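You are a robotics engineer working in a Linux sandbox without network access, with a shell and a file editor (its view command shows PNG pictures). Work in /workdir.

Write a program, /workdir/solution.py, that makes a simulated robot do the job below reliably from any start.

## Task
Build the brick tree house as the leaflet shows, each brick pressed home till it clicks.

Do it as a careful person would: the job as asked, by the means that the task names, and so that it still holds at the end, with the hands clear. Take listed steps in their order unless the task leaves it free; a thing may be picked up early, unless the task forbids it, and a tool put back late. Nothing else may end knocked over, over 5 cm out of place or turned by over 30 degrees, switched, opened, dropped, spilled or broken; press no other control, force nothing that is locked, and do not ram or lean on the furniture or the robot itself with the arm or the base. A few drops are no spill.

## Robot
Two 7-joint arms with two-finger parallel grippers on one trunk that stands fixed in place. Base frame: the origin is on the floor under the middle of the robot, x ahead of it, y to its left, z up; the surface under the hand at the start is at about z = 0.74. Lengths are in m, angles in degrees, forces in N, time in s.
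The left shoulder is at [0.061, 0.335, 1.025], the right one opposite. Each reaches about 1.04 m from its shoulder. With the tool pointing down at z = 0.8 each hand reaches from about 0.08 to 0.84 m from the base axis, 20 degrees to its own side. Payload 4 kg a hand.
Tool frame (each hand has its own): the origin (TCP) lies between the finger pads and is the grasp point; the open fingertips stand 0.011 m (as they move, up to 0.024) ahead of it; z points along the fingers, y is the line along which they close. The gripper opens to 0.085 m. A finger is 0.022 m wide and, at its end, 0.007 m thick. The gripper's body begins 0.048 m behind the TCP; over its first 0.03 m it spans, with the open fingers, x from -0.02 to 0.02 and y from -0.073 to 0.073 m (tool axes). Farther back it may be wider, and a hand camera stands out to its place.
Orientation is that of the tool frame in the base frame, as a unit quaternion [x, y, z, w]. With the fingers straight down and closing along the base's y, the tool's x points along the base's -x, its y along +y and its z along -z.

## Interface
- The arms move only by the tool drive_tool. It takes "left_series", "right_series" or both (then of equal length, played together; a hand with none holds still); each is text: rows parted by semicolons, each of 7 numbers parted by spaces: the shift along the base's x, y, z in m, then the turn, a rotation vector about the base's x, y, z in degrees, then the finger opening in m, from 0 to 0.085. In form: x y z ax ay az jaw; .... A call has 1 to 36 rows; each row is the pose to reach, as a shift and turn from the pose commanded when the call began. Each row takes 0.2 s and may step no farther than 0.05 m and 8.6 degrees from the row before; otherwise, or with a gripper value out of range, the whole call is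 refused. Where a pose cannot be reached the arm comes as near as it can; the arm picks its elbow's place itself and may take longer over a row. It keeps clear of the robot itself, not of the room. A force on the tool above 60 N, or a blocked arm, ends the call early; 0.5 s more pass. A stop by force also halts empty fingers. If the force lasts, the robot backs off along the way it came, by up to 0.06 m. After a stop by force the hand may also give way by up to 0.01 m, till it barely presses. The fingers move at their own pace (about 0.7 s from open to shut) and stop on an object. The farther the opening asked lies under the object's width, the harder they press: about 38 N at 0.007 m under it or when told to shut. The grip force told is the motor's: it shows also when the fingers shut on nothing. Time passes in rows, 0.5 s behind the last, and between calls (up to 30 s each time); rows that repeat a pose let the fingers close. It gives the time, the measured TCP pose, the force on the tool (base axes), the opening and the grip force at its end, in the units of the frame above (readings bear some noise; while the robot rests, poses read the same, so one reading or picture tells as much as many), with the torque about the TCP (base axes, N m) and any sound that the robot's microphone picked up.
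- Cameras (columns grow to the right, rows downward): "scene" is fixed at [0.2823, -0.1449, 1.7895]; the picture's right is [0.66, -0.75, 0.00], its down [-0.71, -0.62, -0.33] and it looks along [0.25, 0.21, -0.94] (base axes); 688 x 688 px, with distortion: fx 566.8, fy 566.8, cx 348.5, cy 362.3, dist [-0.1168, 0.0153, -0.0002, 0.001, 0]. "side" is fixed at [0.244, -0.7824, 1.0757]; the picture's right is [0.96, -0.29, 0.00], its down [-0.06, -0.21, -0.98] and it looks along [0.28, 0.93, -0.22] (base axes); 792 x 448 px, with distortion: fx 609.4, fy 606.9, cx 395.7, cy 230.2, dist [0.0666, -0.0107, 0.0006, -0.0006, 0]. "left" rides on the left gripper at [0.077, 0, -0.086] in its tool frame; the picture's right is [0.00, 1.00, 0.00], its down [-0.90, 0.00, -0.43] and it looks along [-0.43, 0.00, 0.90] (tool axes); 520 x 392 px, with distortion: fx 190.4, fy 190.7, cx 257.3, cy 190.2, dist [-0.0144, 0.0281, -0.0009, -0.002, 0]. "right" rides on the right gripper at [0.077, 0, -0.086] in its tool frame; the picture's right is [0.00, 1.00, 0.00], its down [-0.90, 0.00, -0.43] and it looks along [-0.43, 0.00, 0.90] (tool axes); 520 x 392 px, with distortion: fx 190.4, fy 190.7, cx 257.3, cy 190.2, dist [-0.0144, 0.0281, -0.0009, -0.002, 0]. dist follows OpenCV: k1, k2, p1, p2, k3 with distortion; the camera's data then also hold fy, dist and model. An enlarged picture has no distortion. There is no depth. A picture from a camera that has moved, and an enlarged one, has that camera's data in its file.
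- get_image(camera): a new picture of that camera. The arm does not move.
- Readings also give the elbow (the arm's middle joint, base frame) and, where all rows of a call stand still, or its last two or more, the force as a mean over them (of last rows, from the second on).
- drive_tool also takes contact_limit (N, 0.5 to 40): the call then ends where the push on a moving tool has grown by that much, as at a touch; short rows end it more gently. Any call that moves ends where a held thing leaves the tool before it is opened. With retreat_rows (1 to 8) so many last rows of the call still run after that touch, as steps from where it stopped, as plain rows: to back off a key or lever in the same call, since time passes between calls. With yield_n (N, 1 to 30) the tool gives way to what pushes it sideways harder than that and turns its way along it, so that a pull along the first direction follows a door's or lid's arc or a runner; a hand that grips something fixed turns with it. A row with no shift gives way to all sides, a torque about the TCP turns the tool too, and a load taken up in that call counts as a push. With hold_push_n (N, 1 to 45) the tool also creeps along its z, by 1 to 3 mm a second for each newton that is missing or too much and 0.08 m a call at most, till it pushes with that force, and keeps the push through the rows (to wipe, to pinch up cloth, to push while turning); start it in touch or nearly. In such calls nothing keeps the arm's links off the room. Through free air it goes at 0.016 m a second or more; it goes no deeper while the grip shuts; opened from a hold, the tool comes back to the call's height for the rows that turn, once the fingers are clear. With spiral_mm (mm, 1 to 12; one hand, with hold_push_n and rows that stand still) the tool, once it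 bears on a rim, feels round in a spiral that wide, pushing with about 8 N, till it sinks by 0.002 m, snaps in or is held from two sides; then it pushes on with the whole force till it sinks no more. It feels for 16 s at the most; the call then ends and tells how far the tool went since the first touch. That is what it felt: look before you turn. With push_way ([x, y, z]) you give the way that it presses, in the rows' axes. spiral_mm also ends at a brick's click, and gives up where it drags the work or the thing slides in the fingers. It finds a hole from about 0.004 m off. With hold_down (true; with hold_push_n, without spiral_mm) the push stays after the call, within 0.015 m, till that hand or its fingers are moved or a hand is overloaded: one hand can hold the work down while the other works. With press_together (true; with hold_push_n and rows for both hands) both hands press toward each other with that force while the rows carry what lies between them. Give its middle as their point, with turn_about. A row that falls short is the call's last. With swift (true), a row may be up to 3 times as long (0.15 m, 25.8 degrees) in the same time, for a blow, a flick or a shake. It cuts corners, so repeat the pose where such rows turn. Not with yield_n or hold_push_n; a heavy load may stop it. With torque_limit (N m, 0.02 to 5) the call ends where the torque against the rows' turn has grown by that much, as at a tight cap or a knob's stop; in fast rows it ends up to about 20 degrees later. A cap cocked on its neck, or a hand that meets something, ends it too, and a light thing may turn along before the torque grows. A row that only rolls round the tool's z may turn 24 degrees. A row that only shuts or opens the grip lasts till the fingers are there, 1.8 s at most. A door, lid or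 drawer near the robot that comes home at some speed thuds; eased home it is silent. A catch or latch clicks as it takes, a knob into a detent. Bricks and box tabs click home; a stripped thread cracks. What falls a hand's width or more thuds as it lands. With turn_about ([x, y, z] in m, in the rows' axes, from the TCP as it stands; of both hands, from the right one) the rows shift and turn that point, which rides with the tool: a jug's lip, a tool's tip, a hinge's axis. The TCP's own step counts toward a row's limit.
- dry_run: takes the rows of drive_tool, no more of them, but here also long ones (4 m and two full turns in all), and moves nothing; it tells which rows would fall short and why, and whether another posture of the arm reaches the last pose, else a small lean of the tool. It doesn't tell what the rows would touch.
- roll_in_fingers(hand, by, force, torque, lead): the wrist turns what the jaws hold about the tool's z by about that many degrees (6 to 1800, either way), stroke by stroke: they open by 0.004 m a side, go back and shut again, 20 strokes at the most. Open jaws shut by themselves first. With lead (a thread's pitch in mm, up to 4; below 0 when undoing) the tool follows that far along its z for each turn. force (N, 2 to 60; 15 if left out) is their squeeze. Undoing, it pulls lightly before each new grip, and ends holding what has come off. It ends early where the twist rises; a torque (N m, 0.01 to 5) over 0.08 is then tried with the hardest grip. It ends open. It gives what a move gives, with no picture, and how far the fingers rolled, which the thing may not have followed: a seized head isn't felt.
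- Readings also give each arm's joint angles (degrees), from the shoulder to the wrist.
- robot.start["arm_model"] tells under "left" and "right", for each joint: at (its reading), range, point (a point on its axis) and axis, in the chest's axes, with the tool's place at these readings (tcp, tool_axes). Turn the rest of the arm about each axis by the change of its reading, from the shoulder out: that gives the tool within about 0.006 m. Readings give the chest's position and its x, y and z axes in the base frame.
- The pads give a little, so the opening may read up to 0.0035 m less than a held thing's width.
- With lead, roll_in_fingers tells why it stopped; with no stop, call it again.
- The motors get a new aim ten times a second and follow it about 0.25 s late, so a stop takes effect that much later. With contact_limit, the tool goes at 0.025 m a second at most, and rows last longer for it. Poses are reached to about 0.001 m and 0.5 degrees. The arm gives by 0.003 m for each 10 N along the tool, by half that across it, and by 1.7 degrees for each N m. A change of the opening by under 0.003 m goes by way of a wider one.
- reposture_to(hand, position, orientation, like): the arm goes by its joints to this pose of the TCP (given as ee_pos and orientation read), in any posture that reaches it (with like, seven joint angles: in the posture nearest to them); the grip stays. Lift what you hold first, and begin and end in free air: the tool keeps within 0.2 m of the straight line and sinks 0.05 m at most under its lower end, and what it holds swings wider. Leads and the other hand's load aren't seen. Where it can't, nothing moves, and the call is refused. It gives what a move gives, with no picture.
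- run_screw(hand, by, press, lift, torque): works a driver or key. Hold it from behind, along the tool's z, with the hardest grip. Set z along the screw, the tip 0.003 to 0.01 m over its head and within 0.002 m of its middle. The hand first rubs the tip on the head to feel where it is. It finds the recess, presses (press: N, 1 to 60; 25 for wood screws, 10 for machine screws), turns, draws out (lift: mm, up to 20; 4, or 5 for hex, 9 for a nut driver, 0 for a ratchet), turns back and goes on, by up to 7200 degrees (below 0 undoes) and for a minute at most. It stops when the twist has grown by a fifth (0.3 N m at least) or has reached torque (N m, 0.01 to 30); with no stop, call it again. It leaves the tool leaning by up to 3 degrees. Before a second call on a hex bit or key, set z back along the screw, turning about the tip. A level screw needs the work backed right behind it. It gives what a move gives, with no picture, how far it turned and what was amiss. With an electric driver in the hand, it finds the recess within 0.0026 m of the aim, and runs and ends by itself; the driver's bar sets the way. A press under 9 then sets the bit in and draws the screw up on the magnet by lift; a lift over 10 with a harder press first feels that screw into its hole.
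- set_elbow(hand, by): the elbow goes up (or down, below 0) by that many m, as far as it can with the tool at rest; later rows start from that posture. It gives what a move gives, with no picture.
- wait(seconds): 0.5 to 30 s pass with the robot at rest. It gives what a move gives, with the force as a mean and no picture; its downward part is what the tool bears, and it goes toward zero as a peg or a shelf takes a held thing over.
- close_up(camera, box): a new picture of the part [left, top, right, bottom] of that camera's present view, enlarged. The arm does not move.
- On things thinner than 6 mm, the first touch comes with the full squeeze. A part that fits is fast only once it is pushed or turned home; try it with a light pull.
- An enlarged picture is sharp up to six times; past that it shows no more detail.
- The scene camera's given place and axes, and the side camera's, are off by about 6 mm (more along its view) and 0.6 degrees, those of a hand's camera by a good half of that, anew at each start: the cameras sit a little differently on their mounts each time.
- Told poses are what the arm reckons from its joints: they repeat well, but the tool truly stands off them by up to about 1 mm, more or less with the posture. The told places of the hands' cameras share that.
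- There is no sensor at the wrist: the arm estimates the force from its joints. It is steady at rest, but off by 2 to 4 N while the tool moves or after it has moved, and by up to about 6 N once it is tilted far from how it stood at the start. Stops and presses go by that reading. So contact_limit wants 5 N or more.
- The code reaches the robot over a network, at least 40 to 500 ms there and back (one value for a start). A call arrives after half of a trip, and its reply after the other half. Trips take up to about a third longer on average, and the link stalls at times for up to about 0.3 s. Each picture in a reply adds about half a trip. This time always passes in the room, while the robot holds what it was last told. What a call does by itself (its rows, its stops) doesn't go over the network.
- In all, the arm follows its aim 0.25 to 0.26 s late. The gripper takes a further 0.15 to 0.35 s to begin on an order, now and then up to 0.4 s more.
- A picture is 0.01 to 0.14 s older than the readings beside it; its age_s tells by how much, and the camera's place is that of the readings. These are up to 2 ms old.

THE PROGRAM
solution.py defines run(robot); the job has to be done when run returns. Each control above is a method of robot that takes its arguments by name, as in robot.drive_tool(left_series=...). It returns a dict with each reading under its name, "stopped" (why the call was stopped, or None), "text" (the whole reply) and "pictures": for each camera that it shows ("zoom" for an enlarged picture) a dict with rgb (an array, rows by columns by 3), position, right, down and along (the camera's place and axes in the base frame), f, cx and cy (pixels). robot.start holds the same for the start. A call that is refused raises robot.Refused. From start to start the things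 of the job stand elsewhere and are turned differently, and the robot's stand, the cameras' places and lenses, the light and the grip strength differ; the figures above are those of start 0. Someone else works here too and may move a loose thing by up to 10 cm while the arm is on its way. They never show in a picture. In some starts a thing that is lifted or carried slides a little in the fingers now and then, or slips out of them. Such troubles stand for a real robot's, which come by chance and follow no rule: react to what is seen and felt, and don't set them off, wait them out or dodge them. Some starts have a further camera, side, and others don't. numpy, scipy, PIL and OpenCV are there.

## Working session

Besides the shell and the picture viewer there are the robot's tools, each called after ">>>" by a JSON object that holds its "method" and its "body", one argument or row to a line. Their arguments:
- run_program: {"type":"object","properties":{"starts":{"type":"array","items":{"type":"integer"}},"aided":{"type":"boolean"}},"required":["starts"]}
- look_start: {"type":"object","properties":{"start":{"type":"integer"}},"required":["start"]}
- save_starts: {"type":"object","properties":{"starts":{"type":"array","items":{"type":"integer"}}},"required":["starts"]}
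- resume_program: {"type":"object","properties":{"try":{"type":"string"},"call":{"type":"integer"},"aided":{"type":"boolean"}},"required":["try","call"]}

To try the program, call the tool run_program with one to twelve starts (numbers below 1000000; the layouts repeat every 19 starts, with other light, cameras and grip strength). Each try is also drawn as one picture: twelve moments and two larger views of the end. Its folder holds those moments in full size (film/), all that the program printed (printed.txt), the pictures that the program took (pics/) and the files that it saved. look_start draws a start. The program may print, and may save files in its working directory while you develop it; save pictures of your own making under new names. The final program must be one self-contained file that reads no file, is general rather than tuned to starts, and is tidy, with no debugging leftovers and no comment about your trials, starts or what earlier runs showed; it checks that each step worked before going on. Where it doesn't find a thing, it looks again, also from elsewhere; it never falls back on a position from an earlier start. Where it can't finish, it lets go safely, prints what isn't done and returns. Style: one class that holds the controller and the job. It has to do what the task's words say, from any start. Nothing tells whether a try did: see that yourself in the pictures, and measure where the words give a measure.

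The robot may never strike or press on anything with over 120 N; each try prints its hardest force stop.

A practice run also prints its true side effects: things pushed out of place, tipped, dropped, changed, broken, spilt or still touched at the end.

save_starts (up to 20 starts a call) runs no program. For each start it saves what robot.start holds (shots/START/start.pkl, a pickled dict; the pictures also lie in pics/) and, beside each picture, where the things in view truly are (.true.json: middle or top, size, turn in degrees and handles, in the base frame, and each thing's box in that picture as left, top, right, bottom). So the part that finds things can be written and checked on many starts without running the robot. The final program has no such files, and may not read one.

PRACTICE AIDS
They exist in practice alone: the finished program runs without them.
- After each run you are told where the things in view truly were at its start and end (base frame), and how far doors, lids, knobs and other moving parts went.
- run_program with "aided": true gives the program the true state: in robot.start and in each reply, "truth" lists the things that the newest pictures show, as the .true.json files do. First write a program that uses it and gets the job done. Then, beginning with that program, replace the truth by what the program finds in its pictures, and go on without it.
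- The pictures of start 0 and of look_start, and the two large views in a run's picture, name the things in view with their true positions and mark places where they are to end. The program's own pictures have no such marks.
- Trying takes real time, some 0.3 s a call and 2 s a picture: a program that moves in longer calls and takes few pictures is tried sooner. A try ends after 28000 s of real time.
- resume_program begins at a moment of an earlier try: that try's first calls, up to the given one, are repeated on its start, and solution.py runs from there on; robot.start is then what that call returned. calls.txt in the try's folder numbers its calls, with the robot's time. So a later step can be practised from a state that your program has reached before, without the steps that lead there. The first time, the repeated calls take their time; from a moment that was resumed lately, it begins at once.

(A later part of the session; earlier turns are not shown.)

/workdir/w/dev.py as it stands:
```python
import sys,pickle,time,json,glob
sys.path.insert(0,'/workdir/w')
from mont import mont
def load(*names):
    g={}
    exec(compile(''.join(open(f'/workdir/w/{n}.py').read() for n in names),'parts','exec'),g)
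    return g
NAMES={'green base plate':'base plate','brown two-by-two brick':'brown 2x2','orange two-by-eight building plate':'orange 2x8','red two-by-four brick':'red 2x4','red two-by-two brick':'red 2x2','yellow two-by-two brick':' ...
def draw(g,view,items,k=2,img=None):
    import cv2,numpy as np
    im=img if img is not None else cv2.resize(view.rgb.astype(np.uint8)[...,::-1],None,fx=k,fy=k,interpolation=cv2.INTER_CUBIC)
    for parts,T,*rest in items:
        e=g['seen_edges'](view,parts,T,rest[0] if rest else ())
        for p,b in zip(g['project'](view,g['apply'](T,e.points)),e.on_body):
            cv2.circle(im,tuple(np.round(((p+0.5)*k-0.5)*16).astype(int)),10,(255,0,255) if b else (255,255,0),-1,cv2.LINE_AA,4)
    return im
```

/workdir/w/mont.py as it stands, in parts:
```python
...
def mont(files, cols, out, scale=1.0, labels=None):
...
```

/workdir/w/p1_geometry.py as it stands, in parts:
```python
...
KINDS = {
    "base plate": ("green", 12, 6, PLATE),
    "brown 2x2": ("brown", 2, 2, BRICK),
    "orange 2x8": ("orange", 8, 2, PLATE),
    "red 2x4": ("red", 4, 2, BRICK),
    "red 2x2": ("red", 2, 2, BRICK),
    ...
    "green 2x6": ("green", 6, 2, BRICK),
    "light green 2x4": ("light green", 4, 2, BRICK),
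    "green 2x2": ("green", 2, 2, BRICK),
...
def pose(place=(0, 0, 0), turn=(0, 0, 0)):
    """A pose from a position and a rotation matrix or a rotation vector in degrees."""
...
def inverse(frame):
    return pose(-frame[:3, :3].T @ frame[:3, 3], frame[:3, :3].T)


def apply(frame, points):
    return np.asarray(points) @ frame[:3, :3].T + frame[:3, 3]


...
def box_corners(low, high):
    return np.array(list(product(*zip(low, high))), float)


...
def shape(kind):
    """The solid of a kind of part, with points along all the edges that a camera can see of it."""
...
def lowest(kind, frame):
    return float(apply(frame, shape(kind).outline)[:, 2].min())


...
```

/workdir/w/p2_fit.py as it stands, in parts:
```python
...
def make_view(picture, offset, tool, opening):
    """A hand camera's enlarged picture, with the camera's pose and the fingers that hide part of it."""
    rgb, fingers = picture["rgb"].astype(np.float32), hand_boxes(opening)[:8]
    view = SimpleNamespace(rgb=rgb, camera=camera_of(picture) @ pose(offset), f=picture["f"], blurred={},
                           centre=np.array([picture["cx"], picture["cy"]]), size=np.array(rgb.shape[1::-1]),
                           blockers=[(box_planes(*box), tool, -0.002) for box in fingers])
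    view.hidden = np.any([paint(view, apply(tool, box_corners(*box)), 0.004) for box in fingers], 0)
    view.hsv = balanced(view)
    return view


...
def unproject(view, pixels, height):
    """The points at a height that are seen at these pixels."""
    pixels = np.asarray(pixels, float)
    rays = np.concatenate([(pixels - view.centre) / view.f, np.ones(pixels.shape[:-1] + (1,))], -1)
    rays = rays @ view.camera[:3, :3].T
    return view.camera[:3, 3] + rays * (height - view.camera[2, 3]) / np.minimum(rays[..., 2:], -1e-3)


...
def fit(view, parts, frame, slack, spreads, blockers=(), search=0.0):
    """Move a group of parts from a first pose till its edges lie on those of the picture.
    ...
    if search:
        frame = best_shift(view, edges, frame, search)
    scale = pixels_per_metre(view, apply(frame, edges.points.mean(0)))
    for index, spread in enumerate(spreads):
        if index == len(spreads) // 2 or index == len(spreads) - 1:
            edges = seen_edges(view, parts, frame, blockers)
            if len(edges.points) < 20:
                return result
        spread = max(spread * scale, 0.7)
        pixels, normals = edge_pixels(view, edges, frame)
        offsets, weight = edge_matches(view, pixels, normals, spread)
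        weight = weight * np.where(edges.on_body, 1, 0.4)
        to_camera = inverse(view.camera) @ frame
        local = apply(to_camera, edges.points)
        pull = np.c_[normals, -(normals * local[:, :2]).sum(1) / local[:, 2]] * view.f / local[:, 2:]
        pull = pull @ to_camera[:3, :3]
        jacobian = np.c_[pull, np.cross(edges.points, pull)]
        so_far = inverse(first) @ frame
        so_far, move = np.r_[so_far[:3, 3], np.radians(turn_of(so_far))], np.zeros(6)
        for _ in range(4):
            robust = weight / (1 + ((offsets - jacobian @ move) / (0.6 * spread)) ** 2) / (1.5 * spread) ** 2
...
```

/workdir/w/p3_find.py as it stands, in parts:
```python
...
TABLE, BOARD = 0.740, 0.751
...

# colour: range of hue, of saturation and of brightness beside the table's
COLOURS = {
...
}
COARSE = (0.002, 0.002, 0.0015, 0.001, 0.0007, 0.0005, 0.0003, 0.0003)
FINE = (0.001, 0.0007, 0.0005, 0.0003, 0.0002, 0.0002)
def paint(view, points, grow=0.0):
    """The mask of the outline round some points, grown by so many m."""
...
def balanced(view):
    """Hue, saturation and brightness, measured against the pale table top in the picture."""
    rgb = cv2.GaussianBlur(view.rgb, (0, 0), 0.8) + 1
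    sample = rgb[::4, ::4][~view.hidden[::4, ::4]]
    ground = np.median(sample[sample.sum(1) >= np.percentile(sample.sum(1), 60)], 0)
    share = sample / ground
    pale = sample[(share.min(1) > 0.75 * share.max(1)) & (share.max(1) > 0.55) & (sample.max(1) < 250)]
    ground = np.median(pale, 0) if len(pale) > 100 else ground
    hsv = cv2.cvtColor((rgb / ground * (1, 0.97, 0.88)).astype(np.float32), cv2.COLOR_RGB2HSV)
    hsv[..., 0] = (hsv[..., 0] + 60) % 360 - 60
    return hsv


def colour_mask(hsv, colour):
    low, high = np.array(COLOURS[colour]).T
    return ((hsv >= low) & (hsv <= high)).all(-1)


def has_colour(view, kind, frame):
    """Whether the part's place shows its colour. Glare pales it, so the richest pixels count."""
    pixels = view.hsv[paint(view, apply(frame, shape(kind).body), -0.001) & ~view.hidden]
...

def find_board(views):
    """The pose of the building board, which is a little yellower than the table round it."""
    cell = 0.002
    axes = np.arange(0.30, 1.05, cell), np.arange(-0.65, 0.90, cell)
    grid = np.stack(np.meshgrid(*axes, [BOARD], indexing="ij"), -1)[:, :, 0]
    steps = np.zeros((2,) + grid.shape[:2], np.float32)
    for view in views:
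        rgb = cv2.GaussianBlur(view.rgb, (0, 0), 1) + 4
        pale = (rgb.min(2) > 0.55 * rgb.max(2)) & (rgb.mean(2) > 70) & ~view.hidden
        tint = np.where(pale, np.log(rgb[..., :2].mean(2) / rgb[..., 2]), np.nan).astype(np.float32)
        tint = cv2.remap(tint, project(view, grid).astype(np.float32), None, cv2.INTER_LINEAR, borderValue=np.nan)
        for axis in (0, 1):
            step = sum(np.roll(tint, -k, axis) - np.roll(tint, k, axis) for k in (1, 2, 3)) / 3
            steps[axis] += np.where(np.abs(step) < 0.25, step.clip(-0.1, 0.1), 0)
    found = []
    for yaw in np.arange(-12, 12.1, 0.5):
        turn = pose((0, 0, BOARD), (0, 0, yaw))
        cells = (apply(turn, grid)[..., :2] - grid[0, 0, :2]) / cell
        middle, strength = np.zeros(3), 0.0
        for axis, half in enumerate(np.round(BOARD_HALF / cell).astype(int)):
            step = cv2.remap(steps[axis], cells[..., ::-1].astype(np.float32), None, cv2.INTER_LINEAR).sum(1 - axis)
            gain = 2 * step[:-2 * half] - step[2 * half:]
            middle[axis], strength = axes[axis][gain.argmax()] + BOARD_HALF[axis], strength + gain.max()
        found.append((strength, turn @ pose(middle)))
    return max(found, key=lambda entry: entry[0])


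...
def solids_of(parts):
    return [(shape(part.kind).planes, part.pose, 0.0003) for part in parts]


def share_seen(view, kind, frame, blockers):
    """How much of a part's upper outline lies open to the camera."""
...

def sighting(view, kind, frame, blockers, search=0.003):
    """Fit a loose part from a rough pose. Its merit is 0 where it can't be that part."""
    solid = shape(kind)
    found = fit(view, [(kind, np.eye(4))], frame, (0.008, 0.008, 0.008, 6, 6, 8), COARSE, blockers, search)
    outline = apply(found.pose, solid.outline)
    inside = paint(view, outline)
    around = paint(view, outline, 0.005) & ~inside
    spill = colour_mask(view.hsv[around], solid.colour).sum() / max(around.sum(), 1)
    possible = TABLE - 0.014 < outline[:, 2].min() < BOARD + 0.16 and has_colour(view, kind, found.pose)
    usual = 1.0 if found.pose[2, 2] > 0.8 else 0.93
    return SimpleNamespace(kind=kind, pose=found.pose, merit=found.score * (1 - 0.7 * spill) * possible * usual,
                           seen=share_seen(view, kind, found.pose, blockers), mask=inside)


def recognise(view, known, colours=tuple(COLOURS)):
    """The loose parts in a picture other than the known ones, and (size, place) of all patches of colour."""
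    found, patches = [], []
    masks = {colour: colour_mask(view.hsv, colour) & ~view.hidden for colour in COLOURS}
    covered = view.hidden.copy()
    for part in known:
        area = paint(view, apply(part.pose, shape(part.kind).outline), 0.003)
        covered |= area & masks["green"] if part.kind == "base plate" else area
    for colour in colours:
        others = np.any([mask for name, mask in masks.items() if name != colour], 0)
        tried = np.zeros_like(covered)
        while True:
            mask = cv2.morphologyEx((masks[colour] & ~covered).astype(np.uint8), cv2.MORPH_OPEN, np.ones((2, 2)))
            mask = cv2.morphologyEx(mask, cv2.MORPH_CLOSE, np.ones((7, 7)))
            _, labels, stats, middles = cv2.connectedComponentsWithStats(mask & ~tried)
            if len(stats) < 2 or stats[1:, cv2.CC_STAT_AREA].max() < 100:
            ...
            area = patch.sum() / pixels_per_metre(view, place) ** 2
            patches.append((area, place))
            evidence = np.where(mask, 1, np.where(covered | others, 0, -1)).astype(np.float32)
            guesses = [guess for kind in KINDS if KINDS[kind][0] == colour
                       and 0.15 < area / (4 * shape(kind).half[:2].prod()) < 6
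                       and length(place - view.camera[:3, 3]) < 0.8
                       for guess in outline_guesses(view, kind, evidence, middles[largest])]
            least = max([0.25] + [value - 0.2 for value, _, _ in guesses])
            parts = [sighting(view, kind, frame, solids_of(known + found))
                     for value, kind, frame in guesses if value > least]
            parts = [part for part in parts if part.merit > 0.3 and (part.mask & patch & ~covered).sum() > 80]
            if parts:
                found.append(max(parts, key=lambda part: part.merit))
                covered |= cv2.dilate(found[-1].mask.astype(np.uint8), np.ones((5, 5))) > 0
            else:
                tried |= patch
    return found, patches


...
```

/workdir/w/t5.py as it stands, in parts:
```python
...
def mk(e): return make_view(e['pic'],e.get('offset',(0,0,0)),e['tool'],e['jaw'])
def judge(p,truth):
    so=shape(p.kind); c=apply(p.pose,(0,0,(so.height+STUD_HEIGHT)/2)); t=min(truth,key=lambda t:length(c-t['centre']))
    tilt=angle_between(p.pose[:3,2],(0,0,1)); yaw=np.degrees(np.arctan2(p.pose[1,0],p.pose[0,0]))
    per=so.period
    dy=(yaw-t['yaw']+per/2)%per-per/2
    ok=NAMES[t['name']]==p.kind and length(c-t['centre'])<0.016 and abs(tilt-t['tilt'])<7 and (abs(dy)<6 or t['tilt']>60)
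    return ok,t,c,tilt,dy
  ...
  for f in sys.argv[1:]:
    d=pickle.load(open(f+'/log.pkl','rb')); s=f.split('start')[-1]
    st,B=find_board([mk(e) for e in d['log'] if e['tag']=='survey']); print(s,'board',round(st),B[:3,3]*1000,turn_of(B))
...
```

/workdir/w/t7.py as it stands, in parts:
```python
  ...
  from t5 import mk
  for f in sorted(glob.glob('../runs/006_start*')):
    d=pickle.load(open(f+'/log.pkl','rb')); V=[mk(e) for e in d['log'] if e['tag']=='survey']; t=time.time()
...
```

View /workdir/w/m1.png

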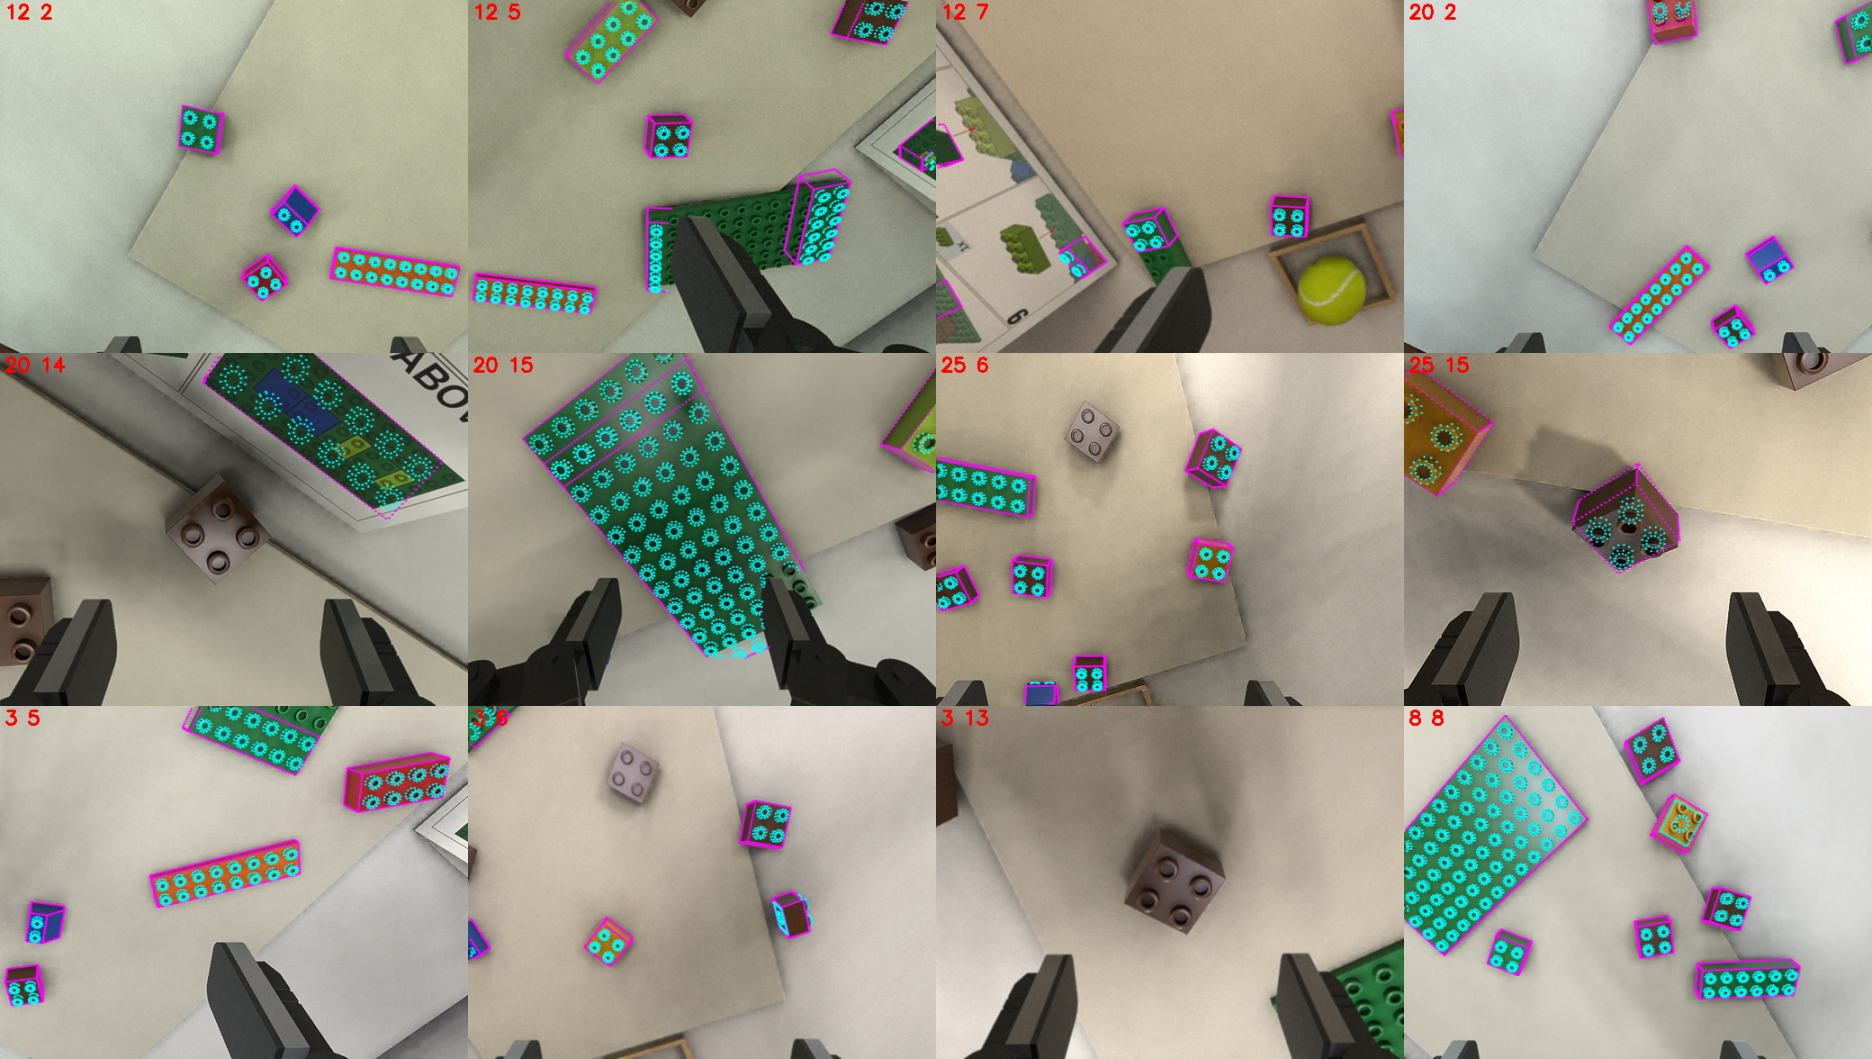

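```bash
cd /workdir/w; cat > t8.py <<'E'
from t5 import *
import matplotlib; matplotlib.use('Agg')
E
cat > t8.py <<'E'
from t5 import *
S={}; 
for f in sorted(glob.glob('../runs/006_start*')):
    d=pickle.load(open(f+'/log.pkl','rb')); _,B=find_board([mk(e) for e in d['log'] if e['tag']=='survey'])
    for i,e in enumerate(d['log']):
        if e['tag']=='pads': continue
        v=mk(e); occ=v.hidden.copy()
        for t in d['truth']:
            T=pose(t['centre'],(0,0,t['yaw'])); C=apply(T,box_corners(-np.array(t['size'])/2,np.array(t['size'])/2))
            if apply(inverse(v.camera),C)[:,2].min()<0.03: continue
            occ|=paint(v,C,0.010); m=paint(v,C,-0.010)&~v.hidden
            if m.sum()>200: S.setdefault(KINDS[NAMES[t['name']]][0],[]).append(v.hsv[m][::max(1,m.sum()//100)])
        yy,xx=np.mgrid[:392,:520]; P=unproject(v,np.stack([xx,yy],-1),BOARD); L=apply(inverse(B),P)
        m=~occ&(L[...,0]<0.175)&(L[...,0]>-0.28)&(np.abs(L[...,1])<0.44)
        S.setdefault('ground',[]).append(v.hsv[m][::60])
im=np.zeros((800,1600,3),np.uint8)
col={'ground':(160,160,160),'brown':(40,80,140),'red':(60,60,255),'orange':(0,140,255),'yellow':(0,255,255),'green':(0,160,0),'light green':(120,255,120),'blue':(255,80,0)}
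for k in col:
    a=np.concatenate(S[k]); x=((a[:,0]+60)/360*1599).astype(int); y=(799-a[:,1]*799).astype(int); im[y,x]=col[k]
for h in range(-60,300,20): cv2.putText(im,str(h),(int((h+60)/360*1599),790),0,0.4,(255,255,255))
for s in np.arange(0.1,1,0.1): cv2.putText(im,'%.1f'%s,(0,int(799-s*799)),0,0.4,(255,255,255))
im2=np.zeros((600,1600,3),np.uint8)
for k in col:
    a=np.concatenate(S[k]); a=a[(a[:,0]<36)&(a[:,0]>-30)]; im2[(599-np.clip(a[:,2],0,1.49)/1.5*599).astype(int),(a[:,1]*1599).astype(int)]=col[k]
for s in np.arange(0.1,1,0.1): cv2.putText(im2,'%.1f'%s,(int(s*1599),590),0,0.4,(255,255,255))
for s in np.arange(0.2,1.5,0.2): cv2.putText(im2,'%.1f'%s,(0,int(599-s/1.5*599)),0,0.4,(255,255,255))
cv2.imwrite('m1.png',cv2.dilate(np.r_[im,im2],np.ones((2,2))))
E
python3 t8.py
```

```text
(no output)
```

View /workdir/w/m1.png

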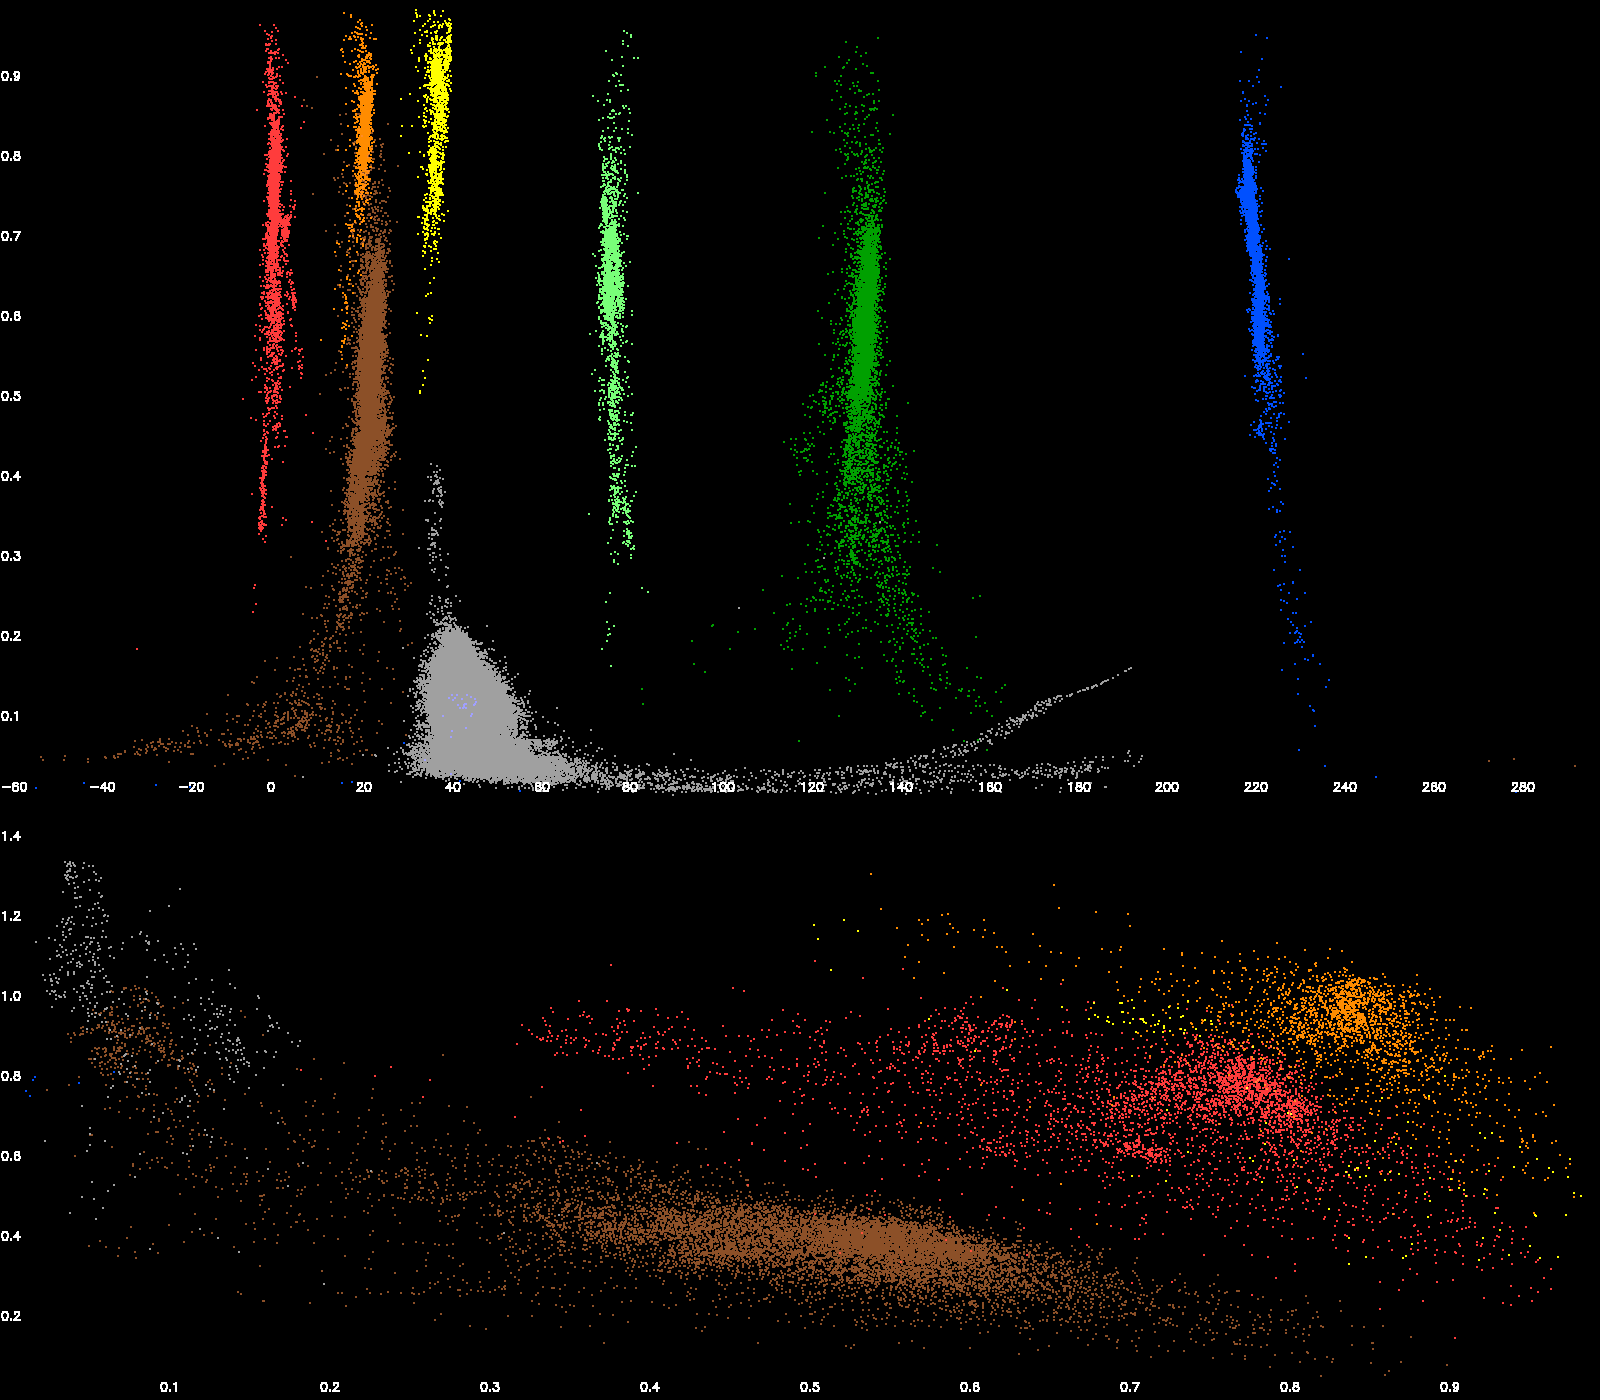

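```bash
cd /workdir/w; python3 - <<'E'
s=open('p3_find.py').read()
a=s.index('# colour: range of hue'); b=s.index('COARSE =')
s=s[:a]+'''# colour: ranges of hue, of saturation and of brightness beside the table's; glare turns brown to a pinkish grey
COLOURS = {
    "red": [((-25, 9), (0.22, 1.0), (0.15, 9))],
    "brown": [((9, 31), (0.16, 0.78), (0.03, 0.62)), ((5, 26), (0.12, 0.33), (0.5, 0.85)),
              ((-45, 21), (0.05, 0.18), (0.3, 1.0))],
    "orange": [((11, 29), (0.50, 1.0), (0.62, 9)), ((11, 29), (0.78, 1.0), (0.35, 9))],
    "yellow": [((30, 52), (0.52, 1.0), (0.35, 9))],
    "light green": [((66, 92), (0.22, 1.0), (0.20, 9))],
    "green": [((104, 160), (0.12, 1.0), (0.08, 9))],
    "blue": [((205, 250), (0.12, 1.0), (0.10, 9))],
}
'''+s[b:]
a=s.index('def colour_mask'); b=s.index('def find_board')
s=s[:a]+'''def colour_mask(hsv, colour):
    return np.any([cv2.inRange(hsv, *np.array(ranges, float).T.tolist()) if False else
                   ((hsv >= np.array(ranges)[:, 0]) & (hsv <= np.array(ranges)[:, 1])).all(-1)
                   for ranges in COLOURS[colour]], 0)


'''.replace('''cv2.inRange(hsv, *np.array(ranges, float).T.tolist()) if False else
                   ''','')+s[b:]
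a=s.index('def sighting'); b=s.index('def recognise')
s=s[:a]+'''def sighting(view, kind, frame, blockers, search=0.003):
    """Fit a loose part from a rough pose. Its merit is 0 where it can't be that part."""
    solid = shape(kind)
    found = fit(view, [(kind, np.eye(4))], frame, (0.008, 0.008, 0.008, 8, 8, 8), COARSE, blockers, search)
    outline = apply(found.pose, solid.outline)
    inside = paint(view, outline)
    around = paint(view, outline, 0.005) & ~inside
    shown = {colour: mask[inside].sum() for colour, mask in view.masks.items()}
    spill = view.masks[solid.colour][around].sum() / max(around.sum(), 1)
    possible = (TABLE - 0.014 < outline[:, 2].min() < BOARD + 0.16
                and shown[solid.colour] > max(0.25 * (inside & ~view.hidden).sum(), 0.7 * max(shown.values())))
    usual = 1.0 if found.pose[2, 2] > 0.8 else 0.93
    return SimpleNamespace(kind=kind, pose=found.pose, merit=found.score * (1 - 0.7 * spill) * possible * usual,
                           seen=share_seen(view, kind, found.pose, blockers), mask=inside)


def polished(view, part, blockers):
    """A weak fit may have caught the wrong edges: tip it every way and fit again while that helps."""
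    while part.merit < 0.66 and part.seen > 0.9 and part.kind != "base plate":
        middle = pose(shape(part.kind).centre)
        best = max((sighting(view, part.kind, part.pose @ middle @ pose(turn=turn) @ inverse(middle), blockers)
                    for turn in 14 * np.r_[np.eye(3), -np.eye(3)]), key=lambda other: other.merit)
        if best.merit < part.merit + 0.02:
            break
        part = best
    return part


'''+s[b:]
s=s.replace('''    found, patches = [], []
    masks = {colour: colour_mask(view.hsv, colour) & ~view.hidden for colour in COLOURS}
''','''    found, patches, masks = [], [], view.masks
''')
s=s.replace('''            parts = [sighting(view, kind, frame, solids_of(known + found))
                     for value, kind, frame in guesses if value > least]
            parts = [part for part in parts if part.merit > 0.3 and (part.mask & patch & ~covered).sum() > 80]
            if parts:
                found.append(max(parts, key=lambda part: part.merit))
''','''            blockers = solids_of(known + found)
            parts = [sighting(view, kind, frame, blockers) for value, kind, frame in guesses if value > least]
            parts = sorted((part for part in parts if part.merit > 0.2), key=lambda part: -part.merit)
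            parts = [polished(view, part, blockers) for part in parts[:2 if parts and parts[0].merit < 0.66 else 1]]
            parts = [part for part in parts if part.merit > 0.3 and (part.mask & patch & ~covered).sum() > 80]
            if parts:
                found.append(max(parts, key=lambda part: part.merit))
''')
s=s.replace('''    hsv[..., 0] = (hsv[..., 0] + 60) % 360 - 60
''','''    hsv[..., 0] = (hsv[..., 0] + 60) % 360 - 60
''')
open('p3_find.py','w').write(s)
s=open('p2_fit.py').read()
s=s.replace('''    view.hsv = balanced(view)
''','''    hsv = balanced(view)
    view.masks = {colour: colour_mask(hsv, colour) & ~view.hidden for colour in COLOURS}
''')
s=s.replace('''        spread = max(spread * scale, 0.7)
        pixels, normals''','''        share = np.where(edges.on_body, 1, 0.4 if spread < 0.0012 else 0.1)
        spread = max(spread * scale, 0.7)
        pixels, normals''').replace("weight = weight * np.where(edges.on_body, 1, 0.4)\n        to_camera","weight = weight * share\n        to_camera")
open('p2_fit.py','w').write(s)
E
sed -n '/^def colour_mask/,/^def find_board/p' p3_find.py
export OMP_NUM_THREADS=1 OPENBLAS_NUM_THREADS=1
(python3 t5.py ../runs/006_start{12,20,25} > o1.txt 2>&1; cp m1.png m2.png) & (sleep 15; python3 t5.py ../runs/006_start{3,8,9} > o2.txt 2>&1); wait; cat o1.txt o2.txt
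```

```text
def colour_mask(hsv, colour):
    return np.any([((hsv >= np.array(ranges)[:, 0]) & (hsv <= np.array(ranges)[:, 1])).all(-1)
                   for ranges in COLOURS[colour]], 0)


def find_board(views):
12 board 106 [661. 150. 751.] [0. 0. 0.]
12 2 survey WRONG orange 2x8 merit 0.64 low 0.740 tilt 16 dy 1 orange 2x8 0 0.005
12 5 survey MISSED base plate [0.843, 0.024, 0.755] 6
12 6 survey WRONG brown 2x2 merit 0.67 low 0.745 tilt 13 dy 0 brown 2x2 0 0.004
12 7 survey WRONG green 2x2 merit 0.51 low 0.749 tilt 1 dy -0 green 2x6 0 0.033
20 board 95 [662.34 150.23 751.  ] [ 0.   0.  -0.5]
20 2 survey WRONG orange 2x8 merit 0.62 low 0.740 tilt 11 dy 0 orange 2x8 0 0.009
25 board 118 [661. 198. 751.] [0. 0. 0.]
121 good; merit pct [0.6  0.62 0.66 0.75 0.81] s/pic 2.39591037659418
3 board 115 [661.3  197.78 751.  ] [0.  0.  0.5]
3 2 survey WRONG light green 2x4 merit 0.64 low 0.747 tilt 7 dy 1 light green 2x4 0 0.003
3 5 survey WRONG green 2x6 merit 0.59 low 0.740 tilt 0 dy -90 base plate 0 0.082
3 6 survey WRONG brown 2x2 merit 0.47 low 0.746 tilt 14 dy -1 brown 2x2 0 0.003
8 board 115 [661. 144. 751.] [0. 0. 0.]
8 9 survey WRONG green 2x6 merit 0.47 low 0.732 tilt 0 dy -90 base plate 0 0.083
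8 14 close WRONG brown 2x2 merit 0.68 low 0.729 tilt 10 dy 0 brown 2x2 0 0.009
9 board 110 [661. 102. 751.] [0. 0. 0.]
9 2 survey WRONG blue slope merit 0.74 low 0.746 tilt 9 dy 1 blue slope 0 0.004
9 3 survey WRONG blue slope merit 0.75 low 0.746 tilt 8 dy 1 blue slope 0 0.004
9 4 survey WRONG red 2x2 merit 0.62 low 0.741 tilt 20 dy 2 red 2x2 0 0.004
9 4 survey WRONG green 2x2 merit 0.62 low 0.741 tilt 13 dy 2 green 2x2 0 0.007
9 5 survey WRONG red 2x2 merit 0.64 low 0.741 tilt 17 dy 1 red 2x2 0 0.005
9 9 survey WRONG green 2x2 merit 0.51 low 0.746 tilt 2 dy 0 green 2x6 0 0.035
130 good; merit pct [0.53 0.59 0.66 0.75 0.83] s/pic 2.5228312557393853
```

```bash
cd /workdir/w; cat > t9.py <<'E'
from t5 import *
R=[];ims=[]
for f in sys.argv[1:]:
    d=pickle.load(open(f+'/log.pkl','rb'))
    for i,e in enumerate(d['log']):
        if e['tag']=='pads': continue
        v=mk(e); P,_=recognise(v,[])
        for p in P:
            ok,t,c,tilt,dy=judge(p,d['truth'])
            if p.seen<0.9 or NAMES[t['name']]!=p.kind or tilt>45: continue
            mid=pose(shape(p.kind).centre); M=p.pose@mid
            F=pose(M[:3,3],(0,0,np.degrees(np.arctan2(M[1,0],M[0,0]))))@inverse(mid)
            r=fit(v,[(p.kind,np.eye(4))],F,(0.008,0.008,0.008,0.02,0.02,8),COARSE,(),0.003); r0=fit(v,[(p.kind,np.eye(4))],p.pose,(0.008,0.008,0.008,8,8,8),FINE[-2:])
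            R.append((e['tag']=='close',t['tilt'],tilt,r.score/r0.score,r0.score,(lowest(p.kind,r.pose)-t['foot_top_z'][0])*1000,(lowest(p.kind,p.pose)-t['foot_top_z'][0])*1000))
            if e['tag']=='close' and abs(tilt-t['tilt'])>3: ims.append(draw(g,v,[([(p.kind,np.eye(4))],p.pose)],k=1)); print(f,i,R[-1])
R=np.array(R)
for close in (0,1):
    a=R[(R[:,0]==close)&(R[:,1]==0)]; b=R[(R[:,0]==close)&(R[:,1]>0)]
    print('close',close,'flat ratio',np.sort(a[:,3])[:12],'propped',[(int(x[1]),round(x[2]),round(x[3],2)) for x in b])
if ims: mont(ims[:8],4,'m1.png',0.9)
E
OMP_NUM_THREADS=1 python3 t9.py ../runs/006_start*
```

```text
../runs/006_start8 14 (True, 0, 10.358607831387372, 0.8798510070530046, 0.6988589835955843, -6.671638801411861, -11.20839218707037)
close 0 flat ratio [0.76 0.76 0.8  0.8  0.85 0.86 0.87 0.88 0.88 0.89 0.89 0.9 ] propped [(18, 20, np.float64(0.52)), (17, 17, np.float64(0.51)), (24, 24, np.float64(0.47)), (24, 25, np.float64(0.48)), (21, 21, np.float64(0.42)), (18, 17, np.float64(0.58)), (18, 17, np.float64(0.56)), (21, 20, np.float64(0.5)), (21, 21, np.float64(0.54)), (7, 7, np.float64(0.63))]
close 1 flat ratio [0.88 0.91 0.95 0.96 0.98 0.98 0.98 0.98 0.99 0.99 0.99 0.99] propped [(18, 19, np.float64(0.44)), (17, 17, np.float64(0.4)), (24, 24, np.float64(0.32)), (21, 21, np.float64(0.37)), (18, 18, np.float64(0.5)), (21, 22, np.float64(0.37)), (21, 21, np.float64(0.31))]
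```

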